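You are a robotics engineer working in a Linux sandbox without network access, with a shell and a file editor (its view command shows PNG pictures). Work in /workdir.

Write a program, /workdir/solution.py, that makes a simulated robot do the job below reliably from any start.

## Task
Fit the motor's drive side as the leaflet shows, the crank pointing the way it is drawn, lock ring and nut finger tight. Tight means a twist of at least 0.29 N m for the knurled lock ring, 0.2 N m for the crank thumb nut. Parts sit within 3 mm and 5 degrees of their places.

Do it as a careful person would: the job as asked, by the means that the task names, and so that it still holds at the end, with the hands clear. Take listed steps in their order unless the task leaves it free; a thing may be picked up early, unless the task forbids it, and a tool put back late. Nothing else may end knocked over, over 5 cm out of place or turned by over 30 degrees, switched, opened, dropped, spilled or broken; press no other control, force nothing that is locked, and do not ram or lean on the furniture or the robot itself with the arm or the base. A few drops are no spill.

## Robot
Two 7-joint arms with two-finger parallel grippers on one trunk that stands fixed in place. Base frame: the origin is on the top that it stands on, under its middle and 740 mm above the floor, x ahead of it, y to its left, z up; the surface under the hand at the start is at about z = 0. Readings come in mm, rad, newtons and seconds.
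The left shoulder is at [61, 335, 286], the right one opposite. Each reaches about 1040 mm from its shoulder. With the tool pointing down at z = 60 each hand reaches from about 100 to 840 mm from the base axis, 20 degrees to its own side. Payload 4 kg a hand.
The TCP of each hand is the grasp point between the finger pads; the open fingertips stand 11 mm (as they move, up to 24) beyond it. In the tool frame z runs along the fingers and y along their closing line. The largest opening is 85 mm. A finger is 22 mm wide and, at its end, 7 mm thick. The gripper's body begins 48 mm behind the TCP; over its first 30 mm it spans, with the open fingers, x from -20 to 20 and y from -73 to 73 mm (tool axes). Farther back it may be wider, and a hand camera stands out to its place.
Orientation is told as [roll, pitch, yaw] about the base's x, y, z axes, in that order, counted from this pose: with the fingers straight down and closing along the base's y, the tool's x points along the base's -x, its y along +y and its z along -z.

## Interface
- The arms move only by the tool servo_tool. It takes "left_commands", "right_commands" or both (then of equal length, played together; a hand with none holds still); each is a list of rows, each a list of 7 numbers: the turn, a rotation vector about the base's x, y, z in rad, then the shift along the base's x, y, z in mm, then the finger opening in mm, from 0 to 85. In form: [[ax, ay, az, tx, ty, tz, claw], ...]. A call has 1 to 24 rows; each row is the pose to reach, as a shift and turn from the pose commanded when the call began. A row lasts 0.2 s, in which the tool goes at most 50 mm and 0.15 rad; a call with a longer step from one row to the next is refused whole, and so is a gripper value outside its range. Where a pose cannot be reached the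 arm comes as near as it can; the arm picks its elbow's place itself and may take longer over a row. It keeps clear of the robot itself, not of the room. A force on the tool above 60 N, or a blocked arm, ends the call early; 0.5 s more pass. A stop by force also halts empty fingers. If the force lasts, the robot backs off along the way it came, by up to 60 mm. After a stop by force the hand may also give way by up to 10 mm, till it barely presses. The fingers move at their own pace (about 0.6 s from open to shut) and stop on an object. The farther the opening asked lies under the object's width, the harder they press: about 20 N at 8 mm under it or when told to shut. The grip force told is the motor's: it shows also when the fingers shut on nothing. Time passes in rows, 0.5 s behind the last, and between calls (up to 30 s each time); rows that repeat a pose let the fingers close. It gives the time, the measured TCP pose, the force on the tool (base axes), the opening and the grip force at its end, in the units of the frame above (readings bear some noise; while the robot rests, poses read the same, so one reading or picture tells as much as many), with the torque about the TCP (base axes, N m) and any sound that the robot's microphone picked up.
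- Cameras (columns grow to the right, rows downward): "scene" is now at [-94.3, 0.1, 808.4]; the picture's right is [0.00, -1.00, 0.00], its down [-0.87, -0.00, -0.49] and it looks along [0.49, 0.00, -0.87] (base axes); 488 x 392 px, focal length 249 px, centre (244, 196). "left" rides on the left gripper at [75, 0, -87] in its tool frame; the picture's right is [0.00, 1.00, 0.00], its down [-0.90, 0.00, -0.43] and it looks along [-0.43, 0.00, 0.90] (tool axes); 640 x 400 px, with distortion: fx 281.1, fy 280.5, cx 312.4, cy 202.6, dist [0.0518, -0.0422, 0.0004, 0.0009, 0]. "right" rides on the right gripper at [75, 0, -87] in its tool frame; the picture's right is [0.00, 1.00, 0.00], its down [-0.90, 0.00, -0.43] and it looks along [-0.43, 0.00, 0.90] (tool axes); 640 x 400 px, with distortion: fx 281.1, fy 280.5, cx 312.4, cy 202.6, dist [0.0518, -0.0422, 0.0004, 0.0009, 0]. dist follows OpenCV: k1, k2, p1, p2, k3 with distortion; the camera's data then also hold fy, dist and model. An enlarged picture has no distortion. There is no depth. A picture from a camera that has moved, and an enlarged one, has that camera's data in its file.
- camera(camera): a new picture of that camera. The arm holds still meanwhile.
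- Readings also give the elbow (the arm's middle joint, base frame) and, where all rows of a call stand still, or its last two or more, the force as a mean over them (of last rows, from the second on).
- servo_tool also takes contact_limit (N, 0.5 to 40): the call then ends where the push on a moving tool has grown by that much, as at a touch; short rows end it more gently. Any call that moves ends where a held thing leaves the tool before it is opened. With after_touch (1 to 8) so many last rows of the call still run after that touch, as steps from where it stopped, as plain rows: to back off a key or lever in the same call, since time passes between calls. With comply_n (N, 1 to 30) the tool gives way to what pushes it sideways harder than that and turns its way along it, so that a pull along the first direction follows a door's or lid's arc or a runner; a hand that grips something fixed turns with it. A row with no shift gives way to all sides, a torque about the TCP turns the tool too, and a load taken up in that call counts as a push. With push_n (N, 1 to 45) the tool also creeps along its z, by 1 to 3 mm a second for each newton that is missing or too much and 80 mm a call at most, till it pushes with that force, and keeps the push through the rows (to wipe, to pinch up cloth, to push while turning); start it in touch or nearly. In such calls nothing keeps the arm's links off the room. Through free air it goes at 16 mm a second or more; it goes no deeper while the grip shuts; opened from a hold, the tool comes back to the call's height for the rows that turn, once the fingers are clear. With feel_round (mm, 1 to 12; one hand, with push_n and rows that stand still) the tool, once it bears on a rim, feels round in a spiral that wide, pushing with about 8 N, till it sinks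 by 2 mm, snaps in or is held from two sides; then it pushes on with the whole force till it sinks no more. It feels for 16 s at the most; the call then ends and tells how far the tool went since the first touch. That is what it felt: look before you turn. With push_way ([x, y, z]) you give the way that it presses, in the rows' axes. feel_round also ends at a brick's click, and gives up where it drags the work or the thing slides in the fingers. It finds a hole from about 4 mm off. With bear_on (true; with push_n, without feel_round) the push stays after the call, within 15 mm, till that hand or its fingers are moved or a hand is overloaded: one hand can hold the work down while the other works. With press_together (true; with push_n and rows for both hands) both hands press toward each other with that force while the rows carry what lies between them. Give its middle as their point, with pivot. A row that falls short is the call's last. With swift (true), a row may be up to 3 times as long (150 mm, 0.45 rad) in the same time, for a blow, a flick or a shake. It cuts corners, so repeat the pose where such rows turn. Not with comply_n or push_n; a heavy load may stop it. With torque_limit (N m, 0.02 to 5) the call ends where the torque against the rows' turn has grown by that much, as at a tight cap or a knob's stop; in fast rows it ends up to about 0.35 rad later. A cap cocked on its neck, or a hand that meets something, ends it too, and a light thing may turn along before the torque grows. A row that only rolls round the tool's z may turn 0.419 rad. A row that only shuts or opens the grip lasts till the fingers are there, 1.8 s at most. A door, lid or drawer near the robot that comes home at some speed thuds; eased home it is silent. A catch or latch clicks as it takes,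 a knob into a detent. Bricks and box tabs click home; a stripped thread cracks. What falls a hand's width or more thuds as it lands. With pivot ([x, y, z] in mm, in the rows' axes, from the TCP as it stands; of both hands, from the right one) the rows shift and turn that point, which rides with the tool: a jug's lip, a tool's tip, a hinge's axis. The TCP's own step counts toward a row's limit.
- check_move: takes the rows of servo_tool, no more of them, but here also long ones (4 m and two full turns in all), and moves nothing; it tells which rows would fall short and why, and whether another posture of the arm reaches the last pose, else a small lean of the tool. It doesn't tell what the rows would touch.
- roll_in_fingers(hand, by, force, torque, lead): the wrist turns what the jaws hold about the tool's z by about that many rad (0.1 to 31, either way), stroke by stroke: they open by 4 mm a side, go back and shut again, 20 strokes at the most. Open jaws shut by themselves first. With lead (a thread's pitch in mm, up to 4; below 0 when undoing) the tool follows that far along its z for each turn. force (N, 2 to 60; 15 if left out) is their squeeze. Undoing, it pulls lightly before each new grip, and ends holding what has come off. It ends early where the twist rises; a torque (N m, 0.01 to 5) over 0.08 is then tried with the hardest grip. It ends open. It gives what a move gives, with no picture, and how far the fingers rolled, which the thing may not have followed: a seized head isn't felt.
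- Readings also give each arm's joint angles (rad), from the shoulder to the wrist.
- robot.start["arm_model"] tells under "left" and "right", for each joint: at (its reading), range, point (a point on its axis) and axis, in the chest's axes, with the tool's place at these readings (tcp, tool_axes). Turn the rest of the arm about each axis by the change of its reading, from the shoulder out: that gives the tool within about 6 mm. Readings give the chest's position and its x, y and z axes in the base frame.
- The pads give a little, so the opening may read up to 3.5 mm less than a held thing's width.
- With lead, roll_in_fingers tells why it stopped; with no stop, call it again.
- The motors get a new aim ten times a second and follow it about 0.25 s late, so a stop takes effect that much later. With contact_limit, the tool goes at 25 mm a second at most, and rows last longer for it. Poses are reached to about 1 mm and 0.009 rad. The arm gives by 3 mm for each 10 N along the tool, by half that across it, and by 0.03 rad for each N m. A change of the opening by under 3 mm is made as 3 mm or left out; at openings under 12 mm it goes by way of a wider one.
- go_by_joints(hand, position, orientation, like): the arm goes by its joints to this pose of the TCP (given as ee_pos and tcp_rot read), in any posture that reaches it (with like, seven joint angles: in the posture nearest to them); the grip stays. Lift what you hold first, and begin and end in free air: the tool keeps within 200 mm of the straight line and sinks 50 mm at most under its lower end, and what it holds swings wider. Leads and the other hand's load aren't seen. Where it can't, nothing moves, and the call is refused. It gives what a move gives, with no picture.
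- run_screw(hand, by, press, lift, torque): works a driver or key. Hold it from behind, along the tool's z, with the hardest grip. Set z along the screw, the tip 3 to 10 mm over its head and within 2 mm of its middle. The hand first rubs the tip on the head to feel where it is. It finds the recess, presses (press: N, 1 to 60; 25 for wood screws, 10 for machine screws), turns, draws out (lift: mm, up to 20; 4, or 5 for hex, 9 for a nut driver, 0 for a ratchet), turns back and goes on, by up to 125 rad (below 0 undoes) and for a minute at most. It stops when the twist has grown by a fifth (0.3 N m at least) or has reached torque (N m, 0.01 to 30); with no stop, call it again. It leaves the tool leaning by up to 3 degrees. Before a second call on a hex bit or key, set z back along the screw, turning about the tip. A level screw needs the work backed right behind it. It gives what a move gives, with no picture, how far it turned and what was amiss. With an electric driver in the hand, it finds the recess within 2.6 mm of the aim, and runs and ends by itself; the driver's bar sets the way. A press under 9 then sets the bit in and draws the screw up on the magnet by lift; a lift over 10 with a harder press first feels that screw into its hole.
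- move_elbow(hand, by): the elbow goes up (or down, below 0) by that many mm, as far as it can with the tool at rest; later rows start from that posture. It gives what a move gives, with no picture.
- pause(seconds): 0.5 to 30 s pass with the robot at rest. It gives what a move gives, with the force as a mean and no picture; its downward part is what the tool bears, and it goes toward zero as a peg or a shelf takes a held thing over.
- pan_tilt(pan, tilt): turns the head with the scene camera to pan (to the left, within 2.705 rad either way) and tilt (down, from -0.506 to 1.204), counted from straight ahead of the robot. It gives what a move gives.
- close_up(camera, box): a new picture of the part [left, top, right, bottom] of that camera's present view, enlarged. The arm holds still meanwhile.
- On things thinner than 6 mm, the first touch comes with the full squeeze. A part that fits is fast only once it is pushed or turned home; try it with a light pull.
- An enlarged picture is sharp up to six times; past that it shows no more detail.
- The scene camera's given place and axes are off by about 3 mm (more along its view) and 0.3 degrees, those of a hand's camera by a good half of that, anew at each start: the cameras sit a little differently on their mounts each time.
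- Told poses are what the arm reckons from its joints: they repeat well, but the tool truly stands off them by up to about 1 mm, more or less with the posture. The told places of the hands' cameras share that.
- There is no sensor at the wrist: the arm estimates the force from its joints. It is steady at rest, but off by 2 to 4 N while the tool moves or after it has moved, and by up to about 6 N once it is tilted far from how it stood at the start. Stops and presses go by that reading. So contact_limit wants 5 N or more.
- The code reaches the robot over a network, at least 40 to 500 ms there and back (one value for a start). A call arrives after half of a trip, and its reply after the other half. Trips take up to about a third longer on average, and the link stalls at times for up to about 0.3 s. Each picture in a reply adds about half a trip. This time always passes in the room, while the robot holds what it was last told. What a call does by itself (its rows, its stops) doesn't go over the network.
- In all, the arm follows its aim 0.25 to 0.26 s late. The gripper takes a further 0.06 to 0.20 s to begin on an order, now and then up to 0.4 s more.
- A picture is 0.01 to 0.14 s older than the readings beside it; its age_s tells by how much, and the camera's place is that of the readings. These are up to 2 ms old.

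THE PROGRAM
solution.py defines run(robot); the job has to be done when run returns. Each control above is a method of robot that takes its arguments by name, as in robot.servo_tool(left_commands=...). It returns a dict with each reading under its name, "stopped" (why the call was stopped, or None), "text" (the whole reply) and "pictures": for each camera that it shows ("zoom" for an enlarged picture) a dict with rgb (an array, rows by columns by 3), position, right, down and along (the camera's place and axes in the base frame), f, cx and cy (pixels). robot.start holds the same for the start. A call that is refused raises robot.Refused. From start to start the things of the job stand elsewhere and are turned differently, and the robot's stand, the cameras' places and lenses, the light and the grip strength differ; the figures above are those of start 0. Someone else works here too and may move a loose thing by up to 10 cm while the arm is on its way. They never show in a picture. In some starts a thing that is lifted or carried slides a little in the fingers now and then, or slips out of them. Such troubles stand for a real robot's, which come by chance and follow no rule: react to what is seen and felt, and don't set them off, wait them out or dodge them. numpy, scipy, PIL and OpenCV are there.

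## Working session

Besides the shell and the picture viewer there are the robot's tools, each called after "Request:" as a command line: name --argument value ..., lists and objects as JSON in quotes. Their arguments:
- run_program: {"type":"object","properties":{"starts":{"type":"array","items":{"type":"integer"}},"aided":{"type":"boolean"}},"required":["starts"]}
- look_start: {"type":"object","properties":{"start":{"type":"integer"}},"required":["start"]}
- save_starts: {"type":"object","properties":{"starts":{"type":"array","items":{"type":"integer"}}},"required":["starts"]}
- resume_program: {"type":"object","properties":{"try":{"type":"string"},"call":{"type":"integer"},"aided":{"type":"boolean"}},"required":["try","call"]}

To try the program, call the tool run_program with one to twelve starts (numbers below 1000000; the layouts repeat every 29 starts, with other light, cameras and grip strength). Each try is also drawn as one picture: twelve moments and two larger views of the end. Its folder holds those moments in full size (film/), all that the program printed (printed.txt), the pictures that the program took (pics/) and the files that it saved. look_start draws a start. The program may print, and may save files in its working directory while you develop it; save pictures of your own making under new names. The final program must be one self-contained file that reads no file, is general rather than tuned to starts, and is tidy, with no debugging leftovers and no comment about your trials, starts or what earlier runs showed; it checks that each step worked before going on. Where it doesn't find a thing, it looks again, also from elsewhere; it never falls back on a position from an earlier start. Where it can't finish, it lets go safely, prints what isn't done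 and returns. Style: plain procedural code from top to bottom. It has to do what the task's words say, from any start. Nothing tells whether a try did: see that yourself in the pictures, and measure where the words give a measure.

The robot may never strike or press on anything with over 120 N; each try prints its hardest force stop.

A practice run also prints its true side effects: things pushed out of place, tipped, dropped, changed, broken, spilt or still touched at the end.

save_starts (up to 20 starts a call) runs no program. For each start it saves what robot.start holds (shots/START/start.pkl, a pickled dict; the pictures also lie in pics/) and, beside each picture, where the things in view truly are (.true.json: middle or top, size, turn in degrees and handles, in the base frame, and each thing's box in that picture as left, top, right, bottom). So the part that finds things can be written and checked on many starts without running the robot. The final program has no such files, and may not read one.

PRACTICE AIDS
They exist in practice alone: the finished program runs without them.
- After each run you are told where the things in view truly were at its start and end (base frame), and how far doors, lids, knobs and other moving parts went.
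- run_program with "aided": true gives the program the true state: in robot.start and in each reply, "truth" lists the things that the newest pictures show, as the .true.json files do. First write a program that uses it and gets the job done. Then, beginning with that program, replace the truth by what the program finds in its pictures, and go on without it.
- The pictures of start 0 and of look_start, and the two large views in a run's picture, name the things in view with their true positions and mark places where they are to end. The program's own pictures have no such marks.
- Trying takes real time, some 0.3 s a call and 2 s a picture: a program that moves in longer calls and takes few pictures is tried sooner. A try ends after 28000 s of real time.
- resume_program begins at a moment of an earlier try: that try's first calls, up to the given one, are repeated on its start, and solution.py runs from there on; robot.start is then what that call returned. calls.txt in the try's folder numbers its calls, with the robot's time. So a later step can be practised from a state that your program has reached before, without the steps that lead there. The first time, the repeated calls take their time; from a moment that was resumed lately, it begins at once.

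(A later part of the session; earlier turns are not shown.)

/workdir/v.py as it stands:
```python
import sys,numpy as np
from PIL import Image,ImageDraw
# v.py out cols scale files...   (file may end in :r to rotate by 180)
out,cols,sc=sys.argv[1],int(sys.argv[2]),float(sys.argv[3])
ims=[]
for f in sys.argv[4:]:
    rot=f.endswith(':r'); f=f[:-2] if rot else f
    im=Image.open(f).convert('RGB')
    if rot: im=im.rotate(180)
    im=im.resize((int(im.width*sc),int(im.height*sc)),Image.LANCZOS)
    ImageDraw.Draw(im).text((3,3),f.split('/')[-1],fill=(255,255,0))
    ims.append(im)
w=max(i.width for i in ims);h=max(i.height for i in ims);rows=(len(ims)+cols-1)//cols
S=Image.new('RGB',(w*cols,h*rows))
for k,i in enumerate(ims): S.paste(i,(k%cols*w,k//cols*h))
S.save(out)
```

View /workdir/pics/sheet0.png

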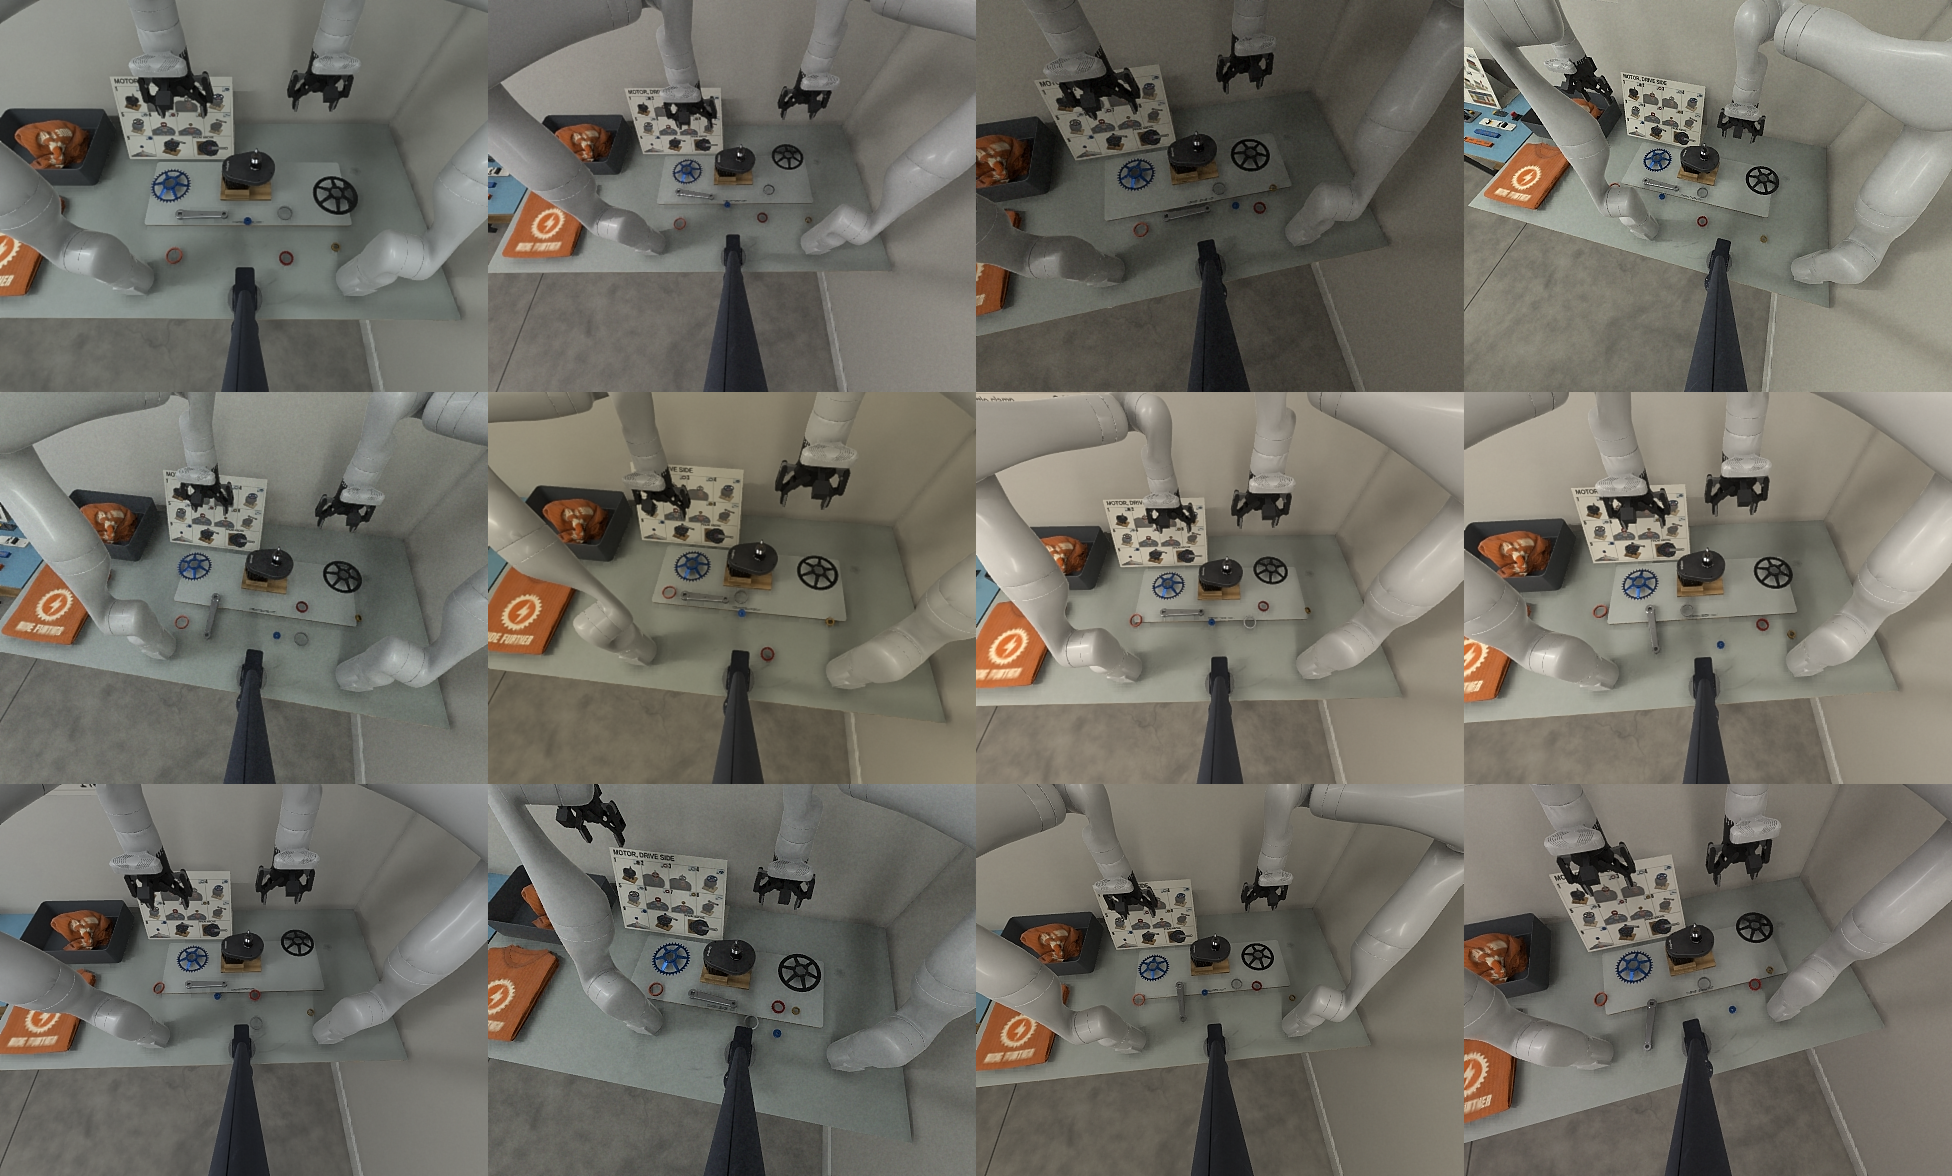

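```bash
mkdir -p /workdir/src && cd /workdir/src && cat > s1_base.py <<'EOF'
import cv2
import numpy as np
from scipy.spatial.transform import Rotation

HANDS = ("left", "right")
SIDE = {"left": 1, "right": -1}
DOWN = np.diag([-1.0, 1.0, -1.0, 1.0])
UPPER_ARM, FOREARM, WRIST = 421.0, 314.0, 310.0
FINGER_HALF = 11.0

now = {}


class Trouble(Exception):
    """A step that did not work."""


# ---------------------------------------------------------------- frames

def shift(x=0.0, y=0.0, z=0.0):
    frame = np.eye(4)
    frame[:3, 3] = x, y, z
    return frame


def turn(x=0.0, y=0.0, z=0.0):
    frame = np.eye(4)
    frame[:3, :3] = Rotation.from_rotvec([x, y, z]).as_matrix()
    return frame


def apply(frame, points):
    return np.asarray(points, float) @ frame[:3, :3].T + frame[:3, 3]


def turn_between(start, end):
    return Rotation.from_matrix(end[:3, :3] @ start[:3, :3].T).as_rotvec()


def swing_to(axis):
    """The shortest turn that takes the upright to this axis, as a rotation vector."""
    sine = np.hypot(axis[0], axis[1])
    return np.array([-axis[1], axis[0], 0.0]) * np.arctan2(sine, axis[2]) / max(sine, 1e-9)


def tilt_of(frame):
    return np.arccos(np.clip(abs(frame[2, 2]), 0, 1))


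def yaw_of(frame):
    level = turn(*-swing_to(frame[:3, 2])) @ frame
    return np.arctan2(level[1, 0], level[0, 0])


def wrap(angle, period=2 * np.pi):
    return (angle + period / 2) % period - period / 2


# ---------------------------------------------------------------- the arms

def call(control, **arguments):
    reply = getattr(now["robot"], control)(**arguments)
    now.update(reply)
    return reply


def tool(hand):
    frame = shift(*now[hand + "_ee_pos"])
    frame[:3, :3] = Rotation.from_euler("xyz", now[hand + "_tcp_rot"]).as_matrix()
    return frame @ DOWN


def shoulder(hand):
    points = np.array(now["arm_model"][hand]["point"])
    return np.array([points[0, 0], points[0, 1], points[1, 2]]) + now["chest position"]


def tip_reach(opening):
    """How far the fingertips stand beyond the TCP."""
    return np.interp(opening, [10, 27, 40, 55, 70, 85], [24.2, 23.6, 22.4, 20.0, 16.1, 10.9])


def to_polar(hand, pose):
    """Wrist radius and bearing about the shoulder, TCP height, wrist roll and the tool's lean."""
    out = apply(pose, [0, 0, -WRIST]) - shoulder(hand)
    bearing = np.arctan2(out[1], out[0])
    roll = wrap(yaw_of(pose @ DOWN) - bearing - np.pi)
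    return np.array([np.hypot(out[0], out[1]), bearing, pose[2, 3], roll, *swing_to(-pose[:3, 2])[:2]])


def from_polar(hand, polar):
    radius, bearing, height, roll, lean_x, lean_y = polar
    pose = turn(lean_x, lean_y) @ turn(z=roll + bearing + np.pi) @ DOWN
    wrist = shoulder(hand)[:2] + radius * np.array([np.cos(bearing), np.sin(bearing)])
    pose[:3, 3] = *(wrist + WRIST * pose[:2, 2]), height
    return pose


def present_polar(hand):
    polar = to_polar(hand, tool(hand))
    by_joint = -SIDE[hand] * now[hand + "_joint angles"][6]
    polar[3] = by_joint + wrap(polar[3] - by_joint)
    return polar


def line(start, end, step=30.0):
    """Poses along the straight way between two poses, without the first."""
    way, spin = end[:3, 3] - start[:3, 3], turn_between(start, end)
    count = int(max(1, np.ceil(np.linalg.norm(way) / step), np.ceil(np.linalg.norm(spin) / 0.12)))
    poses = []
    for share in np.arange(1, count + 1) / count:
        pose = turn(*spin * share) @ start
        pose[:3, 3] = start[:3, 3] + way * share
        poses.append(pose)
    return poses


def arc(hand, start, end, step=35.0):
    """Poses along a way round the shoulder, on which the wrist never winds past its stop."""
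    marks = [from_polar(hand, start + (end - start) * share) for share in np.linspace(0, 1, 9)]
    length = max(np.linalg.norm(b[:3, 3] - a[:3, 3]) for a, b in zip(marks, marks[1:]))
    spin = max(np.linalg.norm(turn_between(a, b)) for a, b in zip(marks, marks[1:]))
    count = int(max(1, np.ceil(8 * length / step), np.ceil(8 * spin / 0.13)))
    return [from_polar(hand, start + (end - start) * (k + 1) / count) for k in range(count)]


def rows_for(hand, poses, opening):
    here = tool(hand)
    return [[*map(float, turn_between(here, pose)), *map(float, pose[:3, 3] - here[:3, 3]), float(opening)]
            for pose in poses]


def in_reach(hand, poses, opening):
    picks = np.unique(np.linspace(0, len(poses) - 1, 24).round().astype(int))
    try:
        reply = now["robot"].check_move(**{hand + "_commands": rows_for(hand, [poses[k] for k in picks], opening)})
    except now["robot"].Refused:
        return False
    return not any("fall short" in key for key in reply)


def servo(hand, poses, **options):
    """One call along these poses. Tells why it was stopped, if it was."""
    return call("servo_tool", **{hand + "_commands": rows_for(hand, poses, now["claw"][hand])}, **options)["stopped"]


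def follow(hand, poses):
    for first in range(0, len(poses), 20):
        batch = poses[first:first + 20]
        if first:
            batch = line(tool(hand), batch[0], 45.0)[:4] + batch[1:]
        stopped = servo(hand, batch)
        if stopped:
            raise Trouble("the %s arm was stopped: %s" % (hand, stopped))
        if np.linalg.norm(tool(hand)[:3, 3] - batch[-1][:3, 3]) > 12:
            raise Trouble("the %s arm fell short" % hand)


def move(hand, pose, step=30.0):
    follow(hand, line(tool(hand), pose, step))


def settle(hand, pose, tries=3):
    """Go to a pose and take out what the joints' friction leaves."""
    for _ in range(tries):
        follow(hand, line(tool(hand), pose) + [pose])
        here = tool(hand)
        if np.linalg.norm(here[:3, 3] - pose[:3, 3]) < 0.5 and np.linalg.norm(turn_between(here, pose)) < 0.008:
            return


def set_claw(hand, opening):
    now["claw"][hand] = float(opening)
    servo(hand, [tool(hand)])


def route(hand, pose, height):
    """Up to a height, round to over a pose, and down to it."""
    start, end = present_polar(hand), to_polar(hand, pose)
    high_start, high_end = start.copy(), end.copy()
    high_start[2], high_end[2] = max(start[2], height), max(end[2], height)
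    legs = [(start, high_start), (high_start, high_end), (high_end, end)]
    return [pose for a, b in legs if np.abs(a - b).max() > 1e-6 for pose in arc(hand, a, b)] or [pose]


def upright_joints(hand, pose):
    """Joint angles near which the elbow stands straight over the line from shoulder to wrist."""
    radius, bearing, _, roll = to_polar(hand, pose)[:4]
    rise = apply(pose, [0, 0, -WRIST])[2] - shoulder(hand)[2]
    span = np.hypot(radius, rise)
    bend = np.arccos(np.clip((span ** 2 - UPPER_ARM ** 2 - FOREARM ** 2) / (2 * UPPER_ARM * FOREARM), -1, 1))
    lift = np.arctan2(radius, rise) - np.arctan2(FOREARM * np.sin(bend), UPPER_ARM + FOREARM * np.cos(bend))
    return [-SIDE[hand] * bearing, lift, 0.0, bend, 0.0, np.pi - lift - bend, -SIDE[hand] * roll]


def elbow_aside(hand):
    bearing = to_polar(hand, tool(hand))[1]
    out = np.array(now[hand + "_elbow"]) - shoulder(hand)
    return out[1] * np.cos(bearing) - out[0] * np.sin(bearing)


def raise_elbow(hand):
    """Bring an elbow that has wandered sideways back up, with the empty hand high."""
    if abs(elbow_aside(hand)) > 60:
        try:
            call("go_by_joints", hand=hand, position=now[hand + "_ee_pos"], orientation=now[hand + "_tcp_rot"],
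                 like=[float(angle) for angle in upright_joints(hand, tool(hand))])
        except now["robot"].Refused:
            call("move_elbow", hand=hand, by=100)

EOF
cat > ../t1.py <<'EOF'
def show(h,tag=''):
    print(tag,h,'t',now['t'],now[h+'_ee_pos'],now[h+'_tcp_rot'],'q',now[h+'_joint angles'],'aside',round(elbow_aside(h)),'like',np.round(upright_joints(h,tool(h)),2))
def run(robot):
    import time
    now.update(robot.start,robot=robot,claw={h:85. for h in HANDS})
    T={o['name']:o for o in robot.start['truth']}
    sp=np.array(T['cradled motor']['centre'])+[0,-30,0]
    for h in HANDS:
        show(h,'start')
        t0=time.time()
        raise_elbow(h); show(h,'raised'); print(now['text'][-300:] if 'go_by' in now['text'] else '', time.time()-t0)
        P=shift(300,sp[1]+SIDE[h]*330,380)@turn(z=SIDE[h]*np.pi/2)@DOWN
        r=route(h,P,300); print(len(r),in_reach(h,r,85)); follow(h,r); show(h,'park')
        raise_elbow(h); show(h,'raised')
    robot.camera(camera='scene')
    h='left'
    for P in [shift(sp[0],sp[1],270)@turn(z=-np.pi/2)@DOWN, shift(250,330,120)@turn(z=np.pi/2)@DOWN, shift(150,-100,120)@turn(z=np.pi)@DOWN, shift(sp[0],sp[1],270)@turn(z=np.pi/2)@DOWN,shift(300,150,330)@turn(z=np.pi)@DOWN]:
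        r=route(h,P,270); print(len(r),in_reach(h,r,85)); t0=time.time(); follow(h,r); show(h,'go'); print(time.time()-t0)
    raise_elbow(h); show(h,'raised')
    h='right'
    P=shift(330,-130,400)@turn(x=1.0)@turn(z=np.pi/2+np.pi)@DOWN
    P=shift(330,-130,400)@turn(x=1.0)@turn(z=-np.pi/2)@DOWN
    r=route(h,P,270); print(len(r),in_reach(h,r,85)); follow(h,r); show(h,'go')
    robot.camera(camera='right'); robot.camera(camera='scene')
EOF
cd .. && cat src/s1_base.py t1.py > solution.py
```

```text
(no output)
```

Request:
run_program --starts '[0]' --aided true

```text
start 0: the program ran to its end; ended at 50 s after 23 calls; force stops 0; side effects: none; picture: runs/017_start0/film.png
truly, at the start (base frame, mm): dust seal middle [134.0, 231.0, 5.0], turned -19.0 degrees; chainring spacer middle [285.0, -140.0, 14.0], turned -90.0 degrees; dished chainring middle [400.0, 279.0, 21.0], turned 87.0 degrees; chain guard middle [361.0, -331.0, 20.0], turned 120.0 degrees; spindle bush middle [165.0, -300.0, 5.0], turned 49.0 degrees; short crank middle [275.0, 151.0, 18.0], turned -90.0 degrees; knurled lock ring middle [127.0, -134.0, 6.0], turned -114.0 degrees; crank thumb nut middle [251.0, -9.0, 16.0], turned -114.0 degrees; cradled motor middle [405.0, -5.0, 113.0], turned -90.0 degrees; drive kit board middle [375.0, -10.0, 5.0], turned -90.0 degrees; motor leaflet middle [625.0, 256.0, 133.0], turned -90.0 degrees
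truly, at the end (base frame, mm): dust seal middle [134.0, 231.0, 5.0], turned -19.0 degrees; chainring spacer middle [285.0, -140.0, 14.0], turned -90.0 degrees; dished chainring middle [400.0, 279.0, 21.0], turned 87.0 degrees; chain guard middle [361.0, -331.0, 20.0], turned 120.0 degrees; spindle bush middle [165.0, -300.0, 5.0], turned 49.0 degrees; short crank middle [275.0, 151.0, 18.0], turned -90.0 degrees; knurled lock ring middle [127.0, -134.0, 6.0], turned -114.0 degrees; crank thumb nut middle [251.0, -9.0, 16.0], turned -114.0 degrees; cradled motor middle [405.0, -5.0, 113.0], turned -90.0 degrees; drive kit board middle [375.0, -10.0, 5.0], turned -90.0 degrees; motor leaflet middle [625.0, 256.0, 133.0], turned -90.0 degrees
2, 0.037, 1.606, 2.527] aside 18 like [0.58 0.07 0.   1.46 0.   1.61 2.56]
 0.0003407001495361328
13 True
park left t 3.7 [300.3, 294.6, 380.0] [0.0, -0.002, 1.567] q [-0.087, -0.169, -0.182, 1.772, -0.028, 1.536, 1.484] aside -12 like [ 0.15 -0.17  0.    1.77  0.    1.54  1.42]
raised left t 3.7 [300.3, 294.6, 380.0] [0.0, -0.002, 1.567] q [-0.087, -0.169, -0.182, 1.772, -0.028, 1.536, 1.484] aside -12 like [ 0.15 -0.17  0.    1.77  0.    1.54  1.42]
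start right t 3.7 [424.7, -176.2, 359.8] [0.0, 0.0, 0.0] q [-0.271, 0.316, -0.927, 1.443, 0.251, 1.508, 2.492] aside -84 like [0.4  0.2  0.   1.46 0.   1.48 2.74]
raised right t 7.1 [424.4, -176.2, 359.6] [-0.004, 0.003, 0.003] q [0.398, 0.201, 0.002, 1.463, 0.002, 1.482, 2.747] aside -6 like [0.4  0.2  0.   1.46 0.   1.48 2.74]
 3.5323314666748047
13 True
park right t 11.1 [299.5, -365.6, 380.4] [0.007, -0.005, -1.574] q [0.119, -0.188, 0.206, 1.785, 0.044, 1.532, 1.649] aside -26 like [-0.14 -0.18  0.    1.78  0.    1.54  1.71]
raised right t 11.1 [299.5, -365.6, 380.4] [0.007, -0.005, -1.574] q [0.119, -0.188, 0.206, 1.785, 0.044, 1.532, 1.649] aside -26 like [-0.14 -0.18  0.    1.78  0.    1.54  1.71]
25 True
go left t 19.0 [404.4, -35.2, 270.1] [0.004, 0.002, -1.572] q [0.717, 0.496, -0.162, 1.328, 0.084, 1.323, -2.45] aside 25 like [ 0.82  0.49  0.    1.33  0.    1.32 -2.39]
7.4325315952301025
30 True
go left t 28.0 [250.5, 330.9, 120.3] [0.002, -0.005, 1.572] q [-0.415, 0.117, -0.447, 2.531, 0.112, 0.511, 1.442] aside 24 like [0.   0.09 0.   2.54 0.   0.51 1.57]
8.767577886581421
28 True
go left t 36.1 [150.4, -99.8, 119.7] [0.002, -0.002, 3.14] q [0.998, 0.6, -0.534, 1.796, 0.389, 0.848, -1.716] aside 90 like [ 1.36  0.53  0.    1.81  0.    0.8  -1.36]
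8.143174648284912
18 True
go left t 41.0 [404.9, -34.2, 270.5] [0.005, 0.004, 1.573] q [0.304, 0.661, -0.951, 1.309, 0.524, 1.429, 0.349] aside 130 like [0.81 0.49 0.   1.33 0.   1.32 0.76]
4.767467975616455
13 True
go left t 44.9 [299.5, 150.0, 330.2] [-0.003, 0.005, -3.136] q [-0.073, -0.002, -0.71, 1.785, 0.005, 1.354, -0.642] aside 2 like [ 0.65 -0.02  0.    1.8   0.    1.36 -0.66]
3.1710710525512695
raised left t 44.9 [299.5, 150.0, 330.2] [-0.003, 0.005, -3.136] q [-0.073, -0.002, -0.71, 1.785, 0.005, 1.354, -0.642] aside 2 like [ 0.65 -0.02  0.    1.8   0.    1.36 -0.66]
9 True
go right t 48.1 [330.2, -129.8, 399.8] [-0.004, 1.0, -1.572] q [0.145, -0.021, 0.361, 2.053, -0.96, 1.492, 2.07] aside -8 like [-0.22 -0.01  0.    2.04  0.    1.11  1.79]
```

```bash
cd /workdir && ls runs/017_start0/pics && python3 v.py pics/a.png 2 1.5 runs/017_start0/pics/0[12]*.png
```

```text
000_left.json
000_left.png
000_right.json
000_right.png
000_scene.json
000_scene.png
007_scene.json
007_scene.png
028_right.json
028_right.png
029_scene.json
029_scene.png
```

View /workdir/pics/a.png

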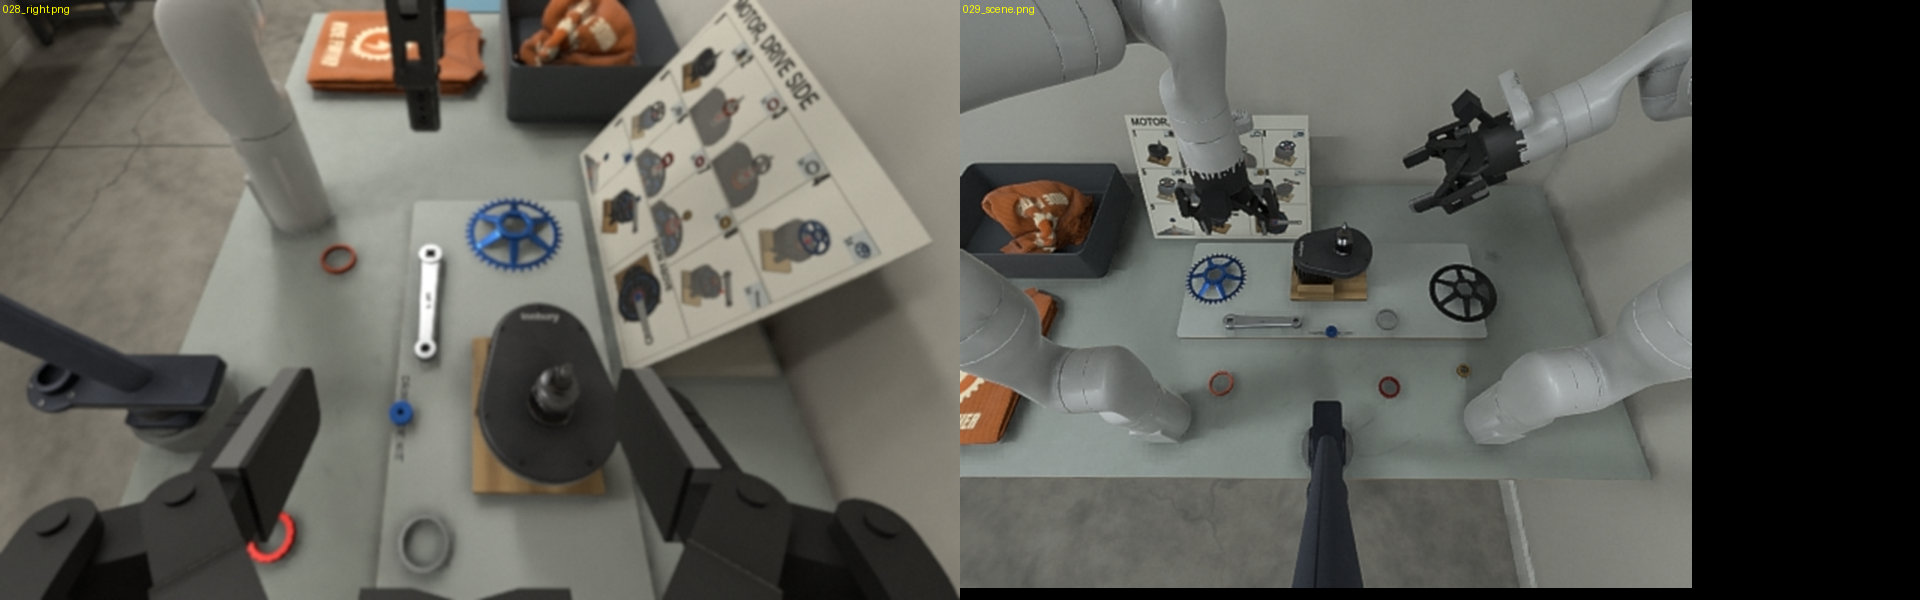

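```bash
cd /workdir && for r in 008 009 010 011; do echo == $r; cut -c1-200 runs/${r}_start0/printed.txt | head -32; done; ls runs/010_start0 runs/010_start0/pics
```

```text
== 008
 left t 2.5 pos [400.1, 329.4, 399.6] rot [-0.002, 0.0, 0.599] F [1.3, 0.9, 0.1] T [-0.29, 0.12, 0.08] open 85.2 grip 0.1 q [-0.12, 0.065, -0.127, 1.496, 0.007, 1.581, 2.538] elb [86.0, 339.0, 706.0] 
 right t 7.5 pos [171.0, 199.8, 200.2] rot [0.002, 0.002, -0.201] F [0.4, -1.6, 0.2] T [0.27, -0.13, -0.08] open 70.3 grip 0.1 q [0.977, 0.752, -0.749, 1.297, 0.504, 1.281, 1.213] elb [224.9, -98.0, 5
   | right joints allow a turn about the tool's z of: [5.061, -2.094]
Traceback (most recent call last):
  File "solution.py", line 68, in run
    goto(h,[300,0,300],R,70); goto(h,[170,200,200],R); brief(h); extra(); fine(h,[134,231,ext(52)+1],R); brief(h); extra(); grip(h,40); sh(h); extra()
                                                                          ~~~~^^^^^^^^^^^^^^^^^^^^^^^^^
  File "solution.py", line 52, in fine
    servo(h,[[*(w*.8),*(e*.8),S['claw'][h]]])
    ~~~~~^^^^^^^^^^^^^^^^^^^^^^^^^^^^^^^^^^^^
  File "solution.py", line 22, in servo
    r=upd(S['robot'].servo_tool(**{h+'_commands':[[float(x) for x in w] for w in rows]},**kw)); S['claw'][h]=rows[-1][6]; return r
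          ~~~~~~~~~~~~~~~~~~~~~^^^^^^^^^^^^^^^^^^^^^^^^^^^^^^^^^^^^^^^^^^^^^^^^^^^^^^^^^^^^^^
Refused: row 1 steps farther than a row can; nothing moved
== 009
-0.2 right hand would fall short: row 1, 2 (row 1: the arm would meet the other arm; short by 30.0 mm and 0.0 rad; no clear posture reaches the last pose from here; it does with the tool turned by [0.
-0.8 right hand would fall short: row 1, 2 (row 1: the arm would meet the other arm; short by 42.0 mm and 0.367 rad; no clear posture reaches the last pose from here; it does with the tool turned by [
-1.5 right hand would fall short: row 1, 2 (row 1: the arm would meet the other arm; short by 52.0 mm and 0.995 rad; no clear posture reaches the last pose from here; it does with the tool turned by [
-2.4 right hand would fall short: row 1, 2 (row 1: the arm would meet the other arm; short by 57.0 mm and 1.815 rad; no clear posture reaches the last pose from here; it does with the tool turned by [
-3 right hand would fall short: row 1, 2 (row 1: the arm would meet the other arm; short by 59.0 mm and 2.374 rad; another posture of the arm reaches the last pose)
0.6 right hand would fall short: row 1 (row 1: the arm would meet the other arm; short by 8.0 mm and 0.087 rad; another posture of the arm reaches the last pose)
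1.0 right hand would fall short: row 1 (row 1: the arm would meet the other arm; short by 8.0 mm and 0.14 rad; another posture of the arm reaches the last pose)
dict_keys(['stopped', 'text', 'right hand would fall short', 'truth', 'pictures'])
 right t 11.1 pos [146.3, 220.9, 79.3] rot [0.005, -0.002, -0.203] F [0.0, -1.7, -1.1] T [0.25, -0.01, -0.03] open 70.3 grip 0.0 q [1.07, 0.918, -0.661, 1.388, 0.606, 1.035, 1.091] elb [225.0, -42.0, 
   | right hand out of reach, approached as far as the arm can: row 4 (row 4: the arm would meet the other arm; short by 23.0 mm and 0.0 rad) | right joints allow a turn about the tool's z of: [0.0, -
 left t 18.7 pos [329.4, 99.9, 200.0] rot [0.005, -0.002, 1.201] F [0.3, -0.5, 0.1] T [-0.04, 0.18, -0.03] open 85.2 grip 0.0 q [0.562, 0.251, -0.173, 1.95, 0.052, 0.949, 1.18] elb [150.9, 279.0, 694.
0.5 0.3 left hand would fall short: row 2 (row 2: joint 4 at its end (1 is at the shoulder); short by 120.0 mm and 0.0 rad; no clear posture reaches the last pose from here; it does with the tool turn
0.5 0.5 left hand would fall short: row 2 (row 2: joint 4 at its end (1 is at the shoulder); short by 103.0 mm and 0.0 rad; no clear posture reaches the last pose from here; it does with the tool turn
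1.0 0.3 left hand would fall short: row 2 (row 2: joint 4 at its end (1 is at the shoulder); short by 79.0 mm and 0.0 rad; no clear posture reaches the last pose from here; it does with the tool turne
1.0 0.5 left hand would fall short: row 2 (row 2: joint 4 at its end (1 is at the shoulder); short by 27.0 mm and 0.0 rad; no clear posture reaches the last pose from here; it does with the tool turne
2.2 0.3 left hand would fall short: row 2 (row 2: joint 4 at its end (1 is at the shoulder); short by 30.0 mm and 0.0 rad; no clear posture reaches the last pose from here; it does with the tool turne
2.2 0.5 every row is in reach
== 010
elbow right t 1.4 pos [424.6, -176.1, 359.9] rot [0.0, 0.0, 0.0] F [-0.4, -0.5, 0.3] T [0.05, -0.23, -0.13] open 85.2 grip 0.0 q [-0.157, 0.272, -0.744, 1.447, 0.183, 1.494, 2.56] elb [167.0, -354.0, 
   | right hand out of reach, approached as far as the arm can: row 1
elbow left t 2.5 pos [348.2, 142.0, 407.9] rot [-0.002, -0.002, 0.002] F [0.2, 0.2, 0.2] T [-0.07, -0.03, 0.0] open 85.2 grip 0.0 q [0.197, 0.087, -0.419, 1.452, 0.037, 1.606, 2.527] elb [95.1, 328.8,
   | left hand out of reach, approached as far as the arm can: row 1
 right t 5.1 pos [329.5, -250.1, 329.7] rot [0.004, -0.002, -1.002] F [0.7, 0.0, -0.9] T [0.05, 0.08, 0.03] open 85.2 grip 0.1 q [-0.319, -0.059, -0.559, 1.833, -0.031, 1.356, 1.908] elb [30.9, -326.9
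 left t 10.4 pos [156.3, 200.4, 85.9] rot [-0.007, -0.497, 2.201] F [0.1, -2.3, 0.5] T [0.08, -0.16, -0.05] open 70.3 grip 0.0 q [0.824, 0.513, -0.15, 2.29, 0.086, 0.843, -0.105] elb [203.9, 182.1, 65
   | left joints allow a turn about the tool's z of: [4.887, -4.363]
 left t 19.2 pos [137.3, 227.2, 24.8] rot [-0.005, -0.502, 2.199] F [-0.2, -1.6, -1.1] T [-0.06, -0.11, -0.23] open 70.3 grip 0.1 q [0.857, 0.696, -0.106, 2.417, 0.133, 0.538, -0.143] elb [241.0, 129.
   | left joints allow a turn about the tool's z of: [4.887, -4.363]
 [137.2 226.8  25. ] [-0.002, -0.503, 2.199] F [-0.6, -1.9, 1.1] T [-0.03, -0.02, -0.21] 41.2 1.6 
 [190.1  59.8  22.1] [0.0, 0.002, 1.573] F [0.9, 0.7, 2.7] T [-0.12, 0.25, 0.02] 41.2 1.4 
 left t 38.2 pos [190.1, 59.8, 22.1] rot [0.0, 0.002, 1.573] F [0.9, 0.7, 2.7] T [-0.12, 0.25, 0.02] open 41.2 grip 1.4 q [1.0, 0.586, -0.154, 2.337, 0.368, 0.237, 0.08] elb [189.9, 137.1, 637.1] stop
 [405.4 -35.4 186.1] [0.002, 0.002, 1.571] F [0.6, 0.0, 0.3] T [-0.11, -0.04, 0.17] 40.4 0.1 
seal down [405.  -35.9 168. ] [0.003, 0.002, 1.571] F [1.4, -0.5, 0.0] T [-0.2, 0.21, 0.19] 41.5 2.7 stopped in row 20 (left hand): the force on the tool changed by as muc
   | left joints allow a turn about the tool's z of: [3.142, -4.712]
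 [ 284.8 -139.9   30.9] [0.002, -0.002, -0.502] F [-0.3, -2.4, 2.9] T [0.0, -0.1, 0.03] 52.0 20.4 
spacer down [405.2 -35.3 170.6] [0.003, -0.002, -1.568] F [0.0, -0.8, -0.9] T [0.05, -0.03, -0.11] 52.0 19.8 
   | right joints allow a turn about the tool's z of: [4.887, -3.142]
 right t 88.8 pos [330.0, -249.6, 329.7] rot [-0.002, -0.002, -1.567] F [1.4, 0.0, 0.3] T [-0.01, 0.18, -0.1] open 65.5 grip 0.0 q [-0.133, -0.052, -0.391, 1.833, -0.019, 1.36, 1.319] elb [35.0, -333.
 left t 92.6 pos [399.7, 240.6, 70.2] rot [0.002, -0.7, 1.571] F [0.2, -1.4, -0.4] T [-0.05, -0.11, -0.07] open 66.5 grip 0.0 q [0.665, 0.785, -0.052, 1.862, 0.623, 1.094, 0.394] elb [296.9, 150.8, 58
   | left joints allow a turn about the tool's z of: [3.316, -5.236]
 left t 98.9 pos [400.1, 278.7, 60.1] rot [0.002, 0.0, 1.519] F [-0.8, 1.0, -0.3] T [-0.19, -0.03, 0.06] open 62.4 grip 0.0 q [-0.059, 0.536, -0.274, 2.166, 0.305, 0.476, 1.173] elb [273.0, 348.0, 648
hub [400.1 279.1  40.6] [0.004, 0.0, 1.519] F [0.2, 0.6, 2.1] T [-0.26, 0.02, -0.07] 62.8 0.2 stopped in row 21 (left hand): the force on the tool changed by as muc
== 011
 [190.3  59.7  21. ] [-0.002, 0.002, 1.573] F [1.3, 0.4, 0.9] T [-0.14, 0.21, 0.04] 70.3 0.0 
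c=50 [190.   61.1  21.6] [0.0, -0.007, 1.564] F [-0.8, -0.3, 0.1] T [-0.05, -0.09, 0.14] 51.1 1.0 
  up slow [189.8  61.3  36.6] [-0.002, 0.002, 1.572] F [-1.0, 0.1, -1.4] T [-0.13, -0.08, -0.1] 50.4 0.1 
   | left joints allow a turn about the tool's z of: [4.014, -4.712]
   seal ([189.0, 61.0, 5.0], [52.0, 52.0, 9.0], 0)
  up fast [189.5  60.7 127.7] [-0.004, 0.005, 1.573] F [0.7, -0.3, 0.8] T [0.02, 0.11, -0.07] 50.4 0.0 
   | left joints allow a turn about the tool's z of: [4.189, -4.538]
   seal ([189.0, 61.0, 5.0], [52.0, 52.0, 9.0], 0)
c=48 [189.2  60.9  21.8] [0.002, 0.004, 1.569] F [0.0, -0.1, 1.3] T [-0.16, -0.13, 0.07] 48.4 0.3 
  up slow [189.1  60.8  36.9] [0.0, 0.004, 1.569] F [0.6, -0.6, -0.2] T [-0.01, 0.11, -0.27] 48.4 1.1 
   | left joints allow a turn about the tool's z of: [4.014, -4.712]
   seal ([189.0, 61.0, 16.0], [52.0, 52.0, 9.0], 0)
  up fast [188.9  61.5 126.8] [-0.002, -0.004, 1.569] F [1.8, 0.2, -0.6] T [-0.13, 0.25, 0.05] 48.0 0.1 
   | left joints allow a turn about the tool's z of: [4.189, -4.538]
   seal ([185.0, 63.0, 5.0], [52.0, 52.0, 9.0], 0)
c=46 [184.7  63.8  22.6] [0.002, 0.002, 1.571] F [1.1, 0.5, 0.9] T [-0.23, 0.03, 0.06] 45.1 1.2 
  up slow [185.   63.1  38.1] [0.0, 0.002, 1.571] F [-0.1, 0.5, -0.2] T [-0.22, -0.07, -0.11] 44.9 1.0 
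   | left joints allow a turn about the tool's z of: [4.014, -4.712]
   seal ([185.0, 63.0, 5.0], [52.0, 52.0, 9.0], 0)
  up fast [184.5  63.2 128. ] [-0.003, -0.003, 1.571] F [0.5, -0.3, -0.1] T [-0.23, 0.13, -0.02] 47.2 0.0 
   | left joints allow a turn about the tool's z of: [4.189, -4.538]
   seal ([185.0, 63.0, 5.0], [52.0, 52.0, 9.0], 0)
c=43 [185.   62.9  23.4] [0.002, 0.003, 1.573] F [1.3, 0.3, 0.1] T [-0.14, 0.24, -0.11] 43.9 1.8 
  up slow [184.6  62.8  38.6] [-0.002, -0.002, 1.568] F [0.4, -0.1, 0.5] T [-0.16, 0.08, 0.12] 43.6 1.3 
   | left joints allow a turn about the tool's z of: [4.014, -4.712]
   seal ([185.0, 63.0, 5.0], [52.0, 52.0, 9.0], 0)
  up fast [184.7  63.6 128.3] [-0.004, 0.0, 1.568] F [1.1, 0.4, -1.5] T [-0.13, 0.2, -0.17] 42.8 0.0 
   | left joints allow a turn about the tool's z of: [4.189, -4.538]
   seal ([185.0, 63.0, 5.0], [52.0, 52.0, 9.0], 0)
c=40 [184.9  62.7  23.8] [0.003, 0.0, 1.573] F [-0.1, 1.2, 1.5] T [-0.35, 0.03, 0.0] 40.8 1.0 
  up slow [185.1  63.2  38.2] [0.003, 0.0, 1.573] F [0.7, 0.5, 0.3] T [-0.05, 0.14, -0.05] 40.8 1.3 
   | left joints allow a turn about the tool's z of: [4.014, -4.712]
runs/010_start0:
calls.txt
film
film.png
pics
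printed.txt
solution.py

runs/010_start0/pics:
000_left.json
000_left.png
000_right.json
000_right.png
000_scene.json
000_scene.png
008_zoom.json
008_zoom.png
020_zoom.json
020_zoom.png
028_zoom.json
028_zoom.png
045_zoom.json
045_zoom.png
048_zoom.json
048_zoom.png
071_zoom.json
071_zoom.png
076_zoom.json
076_zoom.png
084_zoom.json
084_zoom.png
```

```bash
cd /workdir && for r in 012 013 014; do echo == $r; cut -c1-170 runs/${r}_start0/printed.txt | grep -v "joints allow" | head -36; ls runs/${r}_start0/pics/*.png | xargs -n1 basename | tr '\n' ' '; done; tail -25 runs/013_start0/solution.py
```

```text
== 012
od 0 47 -0.7 (45.6, 0.6, 2.7) ([191.0, 61.0, 5.0], 0) ([191.0, 61.0, 5.0], 0) 48.4 0.0
od 0 30 0 (31.9, 3.7, 4.0) ([191.0, 60.0, 22.0], 0) ([191.0, 60.0, 22.0], 0) 31.9 3.6
od 0 10 0 (24.8, 19.8, 4.7) ([191.0, 61.0, 23.0], 0) ([191.0, 61.0, 23.0], 0) 24.8 20.1
od 0.5 48 0.5 (48.4, 1.4, 1.6) ([191.0, 60.0, 9.0], 6) ([191.0, 60.0, 5.0], 0) 47.5 0.0
od 0.5 44 0.5 (44.4, 1.6, -0.6) ([191.0, 59.0, 5.0], 0) ([191.0, 59.0, 5.0], 0) 43.6 0.1
od 0.5 40 0.5 (40.4, 1.8, 1.9) ([191.0, 59.0, 19.0], 0) ([191.0, 59.0, 17.0], 1) 40.4 0.9
od 0.25 46 0.5 (46.8, 1.0, 1.6) ([192.0, 61.0, 5.0], 0) ([192.0, 61.0, 5.0], 0) 46.4 0.0
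wall 0 0 1 (7.2, 19.6, 1.3) ([192.0, 61.0, 26.0], 0) ([192.0, 61.0, 26.0], 0) 7.2 19.7
wall 0 0 4.5 (7.2, 19.5, 0.4) ([192.0, 60.0, 26.0], 0) ([192.0, 60.0, 26.0], 0) 7.2 20.0
037_left.png 043_left.png 046_left.png 047_zoom.png 050_left.png 056_left.png 059_left.png 060_zoom.png 064_left.png 071_left.png 074_left.png 075_zoom.png 079_left.png 086_left.png 089_left.png 090_zoom.png 093_left.png 099_left.png 102_left.png 103_zoom.png 106_left.png 112_left.png 115_left.png 116_zoom.png 120_left.png 126_left.png 129_left.png 130_zoom.png 133_left.png 139_left.png 141_left.png 142_zoom.png 147_left.png 152_left.png 155_left.png 156_zoom.png == 013
 [190.2  60.2  24.5] [0.0, 0.003, 1.572] F [-0.3, -0.1, 3.4] T [-0.1, 0.16, 0.16] 28.8 5.5 
 [405.  -35.3 214.9] [0.005, -0.002, 1.569] F [-0.1, -0.1, 0.2] T [-0.18, 0.08, 0.04] 51.6 19.6 
    TRUE dust seal ([405.0, -34.0, 198.0], 0, -19.0)
seal down [405.2 -35.6 203.1] [0.005, -0.004, 1.569] F [0.4, 0.4, -0.3] T [-0.14, 0.3, 0.17] 51.6 20.1 
    TRUE dust seal ([405.0, -34.0, 186.0], 0, -19.0)
    TRUE dust seal ([405.0, -35.0, 132.0], 0, -20.0)
 [ 285.1 -140.2   30.8] [0.002, 0.001, -0.503] F [-1.1, -1.1, -0.3] T [0.11, -0.2, -0.17] 52.0 20.0 
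spacer down [404.9 -36.  167.8] [-0.001, 0.002, -1.574] F [0.9, -1.0, 1.6] T [0.14, 0.17, -0.16] 52.0 20.2 stopped in row 20 (right hand): the force on the tool changed b
    TRUE chainring spacer ([405.0, -35.0, 141.0], 0, -152.0)
hub [399.8 278.6  44.1] [-0.002, -0.005, 1.513] F [0.2, 0.2, 1.7] T [-0.22, -0.19, 0.03] 55.9 19.9 
 [399.9 279.  100.1] [0.005, 0.003, 1.524] F [0.5, -0.4, -1.7] T [-0.07, 0.19, 0.05] 55.9 19.7 
    TRUE dished chainring ([400.0, 280.0, 76.0], 1, 87.0)
 [404.5 -35.2 205. ] [-0.007, 0.007, 1.569] F [0.1, 1.6, -0.6] T [-0.33, 0.13, 0.08] 55.9 20.0 
    TRUE dished chainring ([405.0, -35.0, 181.0], 1, 90.0)
chainring down [404.5 -35.4 183.7] [-0.005, 0.007, 1.569] F [-0.5, 0.5, -0.2] T [-0.18, -0.12, 0.08] 55.9 19.6 
chainring down [404.8 -35.8 168. ] [0.001, -0.002, 1.569] F [0.2, 0.5, 3.0] T [-0.16, 0.13, 0.15] 55.9 20.2 stopped in row 17 (left hand): the force on the tool changed b
    TRUE dished chainring ([405.0, -35.0, 144.0], 0, 90.0)
055_left.png 058_zoom.png 059_left.png 061_left.png 063_zoom.png 083_zoom.png 084_right.png 099_left.png 100_zoom.png 112_left.png 113_zoom.png 124_left.png 125_zoom.png == 014
    TRUE dished chainring ([405.0, -35.0, 143.0], 0, 90.0)
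hub [ 361.  -331.    43.5] [-0.002, 0.0, -1.051] F [-0.4, -1.5, 0.5] T [0.19, -0.06, -0.04] 55.9 19.3 
 [ 360.8 -330.7  100.7] [-0.002, 0.002, -1.051] F [0.8, -0.7, -1.0] T [0.0, 0.05, -0.08] 55.9 19.6 
    TRUE chain guard ([361.0, -331.0, 77.0], 0, 120.0)
 [404.6 -35.7 205.3] [0.002, 0.0, -1.567] F [0.2, -1.0, -0.9] T [0.15, -0.09, -0.07] 55.9 19.9 
    TRUE chain guard ([405.0, -36.0, 182.0], 0, 91.0)
guard down [405.2 -36.  183.9] [0.002, -0.002, -1.567] F [-0.7, -1.7, -1.0] T [0.26, -0.25, -0.12] 55.9 19.6 
guard down [405.1 -35.1 177.5] [0.005, -0.004, -1.566] F [-0.5, -0.7, 0.8] T [0.09, -0.08, 0.03] 55.9 19.9 stopped in row 10 (right hand): the force on the tool changed b
    TRUE chain guard ([405.0, -35.0, 154.0], 0, 91.0)
    TRUE chain guard ([405.0, -35.0, 154.0], 0, 91.0)
Traceback (most recent call last):
  File "solution.py", line 80, in run
    goto(h,[200,-134,260],R); goto(h,[127,-134,100],R); fine(h,[127,-134,ext(47)+1],R); brief(h); extra(); grip(h,0); sh(h,'lock')
                                                        ~~~~^^^^^^^^^^^^^^^^^^^^^^^^^^
  File "solution.py", line 52, in fine
    servo(h,[[*(w*.8),*(e*.8),S['claw'][h]]])
    ~~~~~^^^^^^^^^^^^^^^^^^^^^^^^^^^^^^^^^^^^
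  File "solution.py", line 22, in servo
    r=upd(S['robot'].servo_tool(**{h+'_commands':[[float(x) for x in w] for w in rows]},**kw)); S['claw'][h]=rows[-1][6]; return r
          ~~~~~~~~~~~~~~~~~~~~~^^^^^^^^^^^^^^^^^^^^^^^^^^^^^^^^^^^^^^^^^^^^^^^^^^^^^^^^^^^^^^
Refused: row 1 steps farther than a row can; nothing moved
125_zoom.png 130_left.png 143_right.png 144_zoom.png 155_right.png 167_right.png 168_zoom.png 171_right.png 172_zoom.png     return S['robot'].check_move(**{h+'_commands':[[float(x) for x in w] for w in rows]})
def run(robot):
    init(robot); h='left'; R=ori(np.pi/2)
    def tr(n):
        t=truth(robot.camera(camera=h)).get(n); print('    TRUE',n,t and (t['centre'],t['tilt'],t['yaw']))
    fine(h,[190,60,ext(28)+0.5],R); grip(h,26); sh(h)
    goto(h,[250,60,260],R); goto(h,SP+[0,0,260],R); fine(h,SP+[0,0,215],R); sh(h); tr('dust seal')
    down(h,12,8,1.2); sh(h,'seal down'); zoomat(h,pos(h)-[0,0,15],35); tr('dust seal')
    grip(h,60); extra(); tr('dust seal'); goto(h,SP+[0,0,260],R); zoomat(h,SP+[0,0,150],45)
    goto(h,[330,279,300],R)
    h='right'
    R=ori(-0.5)
    goto(h,[285,-140,260],R,70); fine(h,[285,-140,9+ext(52)+1],R); grip(h,40); sh(h)
    R=ori(-np.pi/2)
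    goto(h,[285,-140,260]); goto(h,SP+[0,0,260],R); fine(h,SP+[0,0,186],R)
    down(h,28,8,1.2); sh(h,'spacer down')
    grip(h,66); extra(); goto(h,SP+[0,0,260],R); zoomat(h,SP+[0,0,150],45); tr('chainring spacer')
    goto(h,[330,-250,330],R)
    h='left'
    R=ori(87*D)
    goto(h,[400,279,150],R,64); fine(h,[400,279,44],R); grip(h,0); sh(h,'hub')
    goto(h,[400,279,100],R,step=20); sh(h); tr('dished chainring'); zoomat(h,pos(h)-[0,0,15],45)
    R=ori(90*D)
    goto(h,[400,200,280],R); goto(h,SP+[0,0,280],R); fine(h,SP+[0,0,205],R); sh(h); tr('dished chainring'); zoomat(h,pos(h)-[0,0,15],45)
    down(h,21,8,1.2); sh(h,'chainring down'); fine(h,SP+[0,0,184],R); down(h,20,8,1.2); sh(h,'chainring down');tr('dished chainring'); zoomat(h,pos(h)-[0,0,15],45)
```

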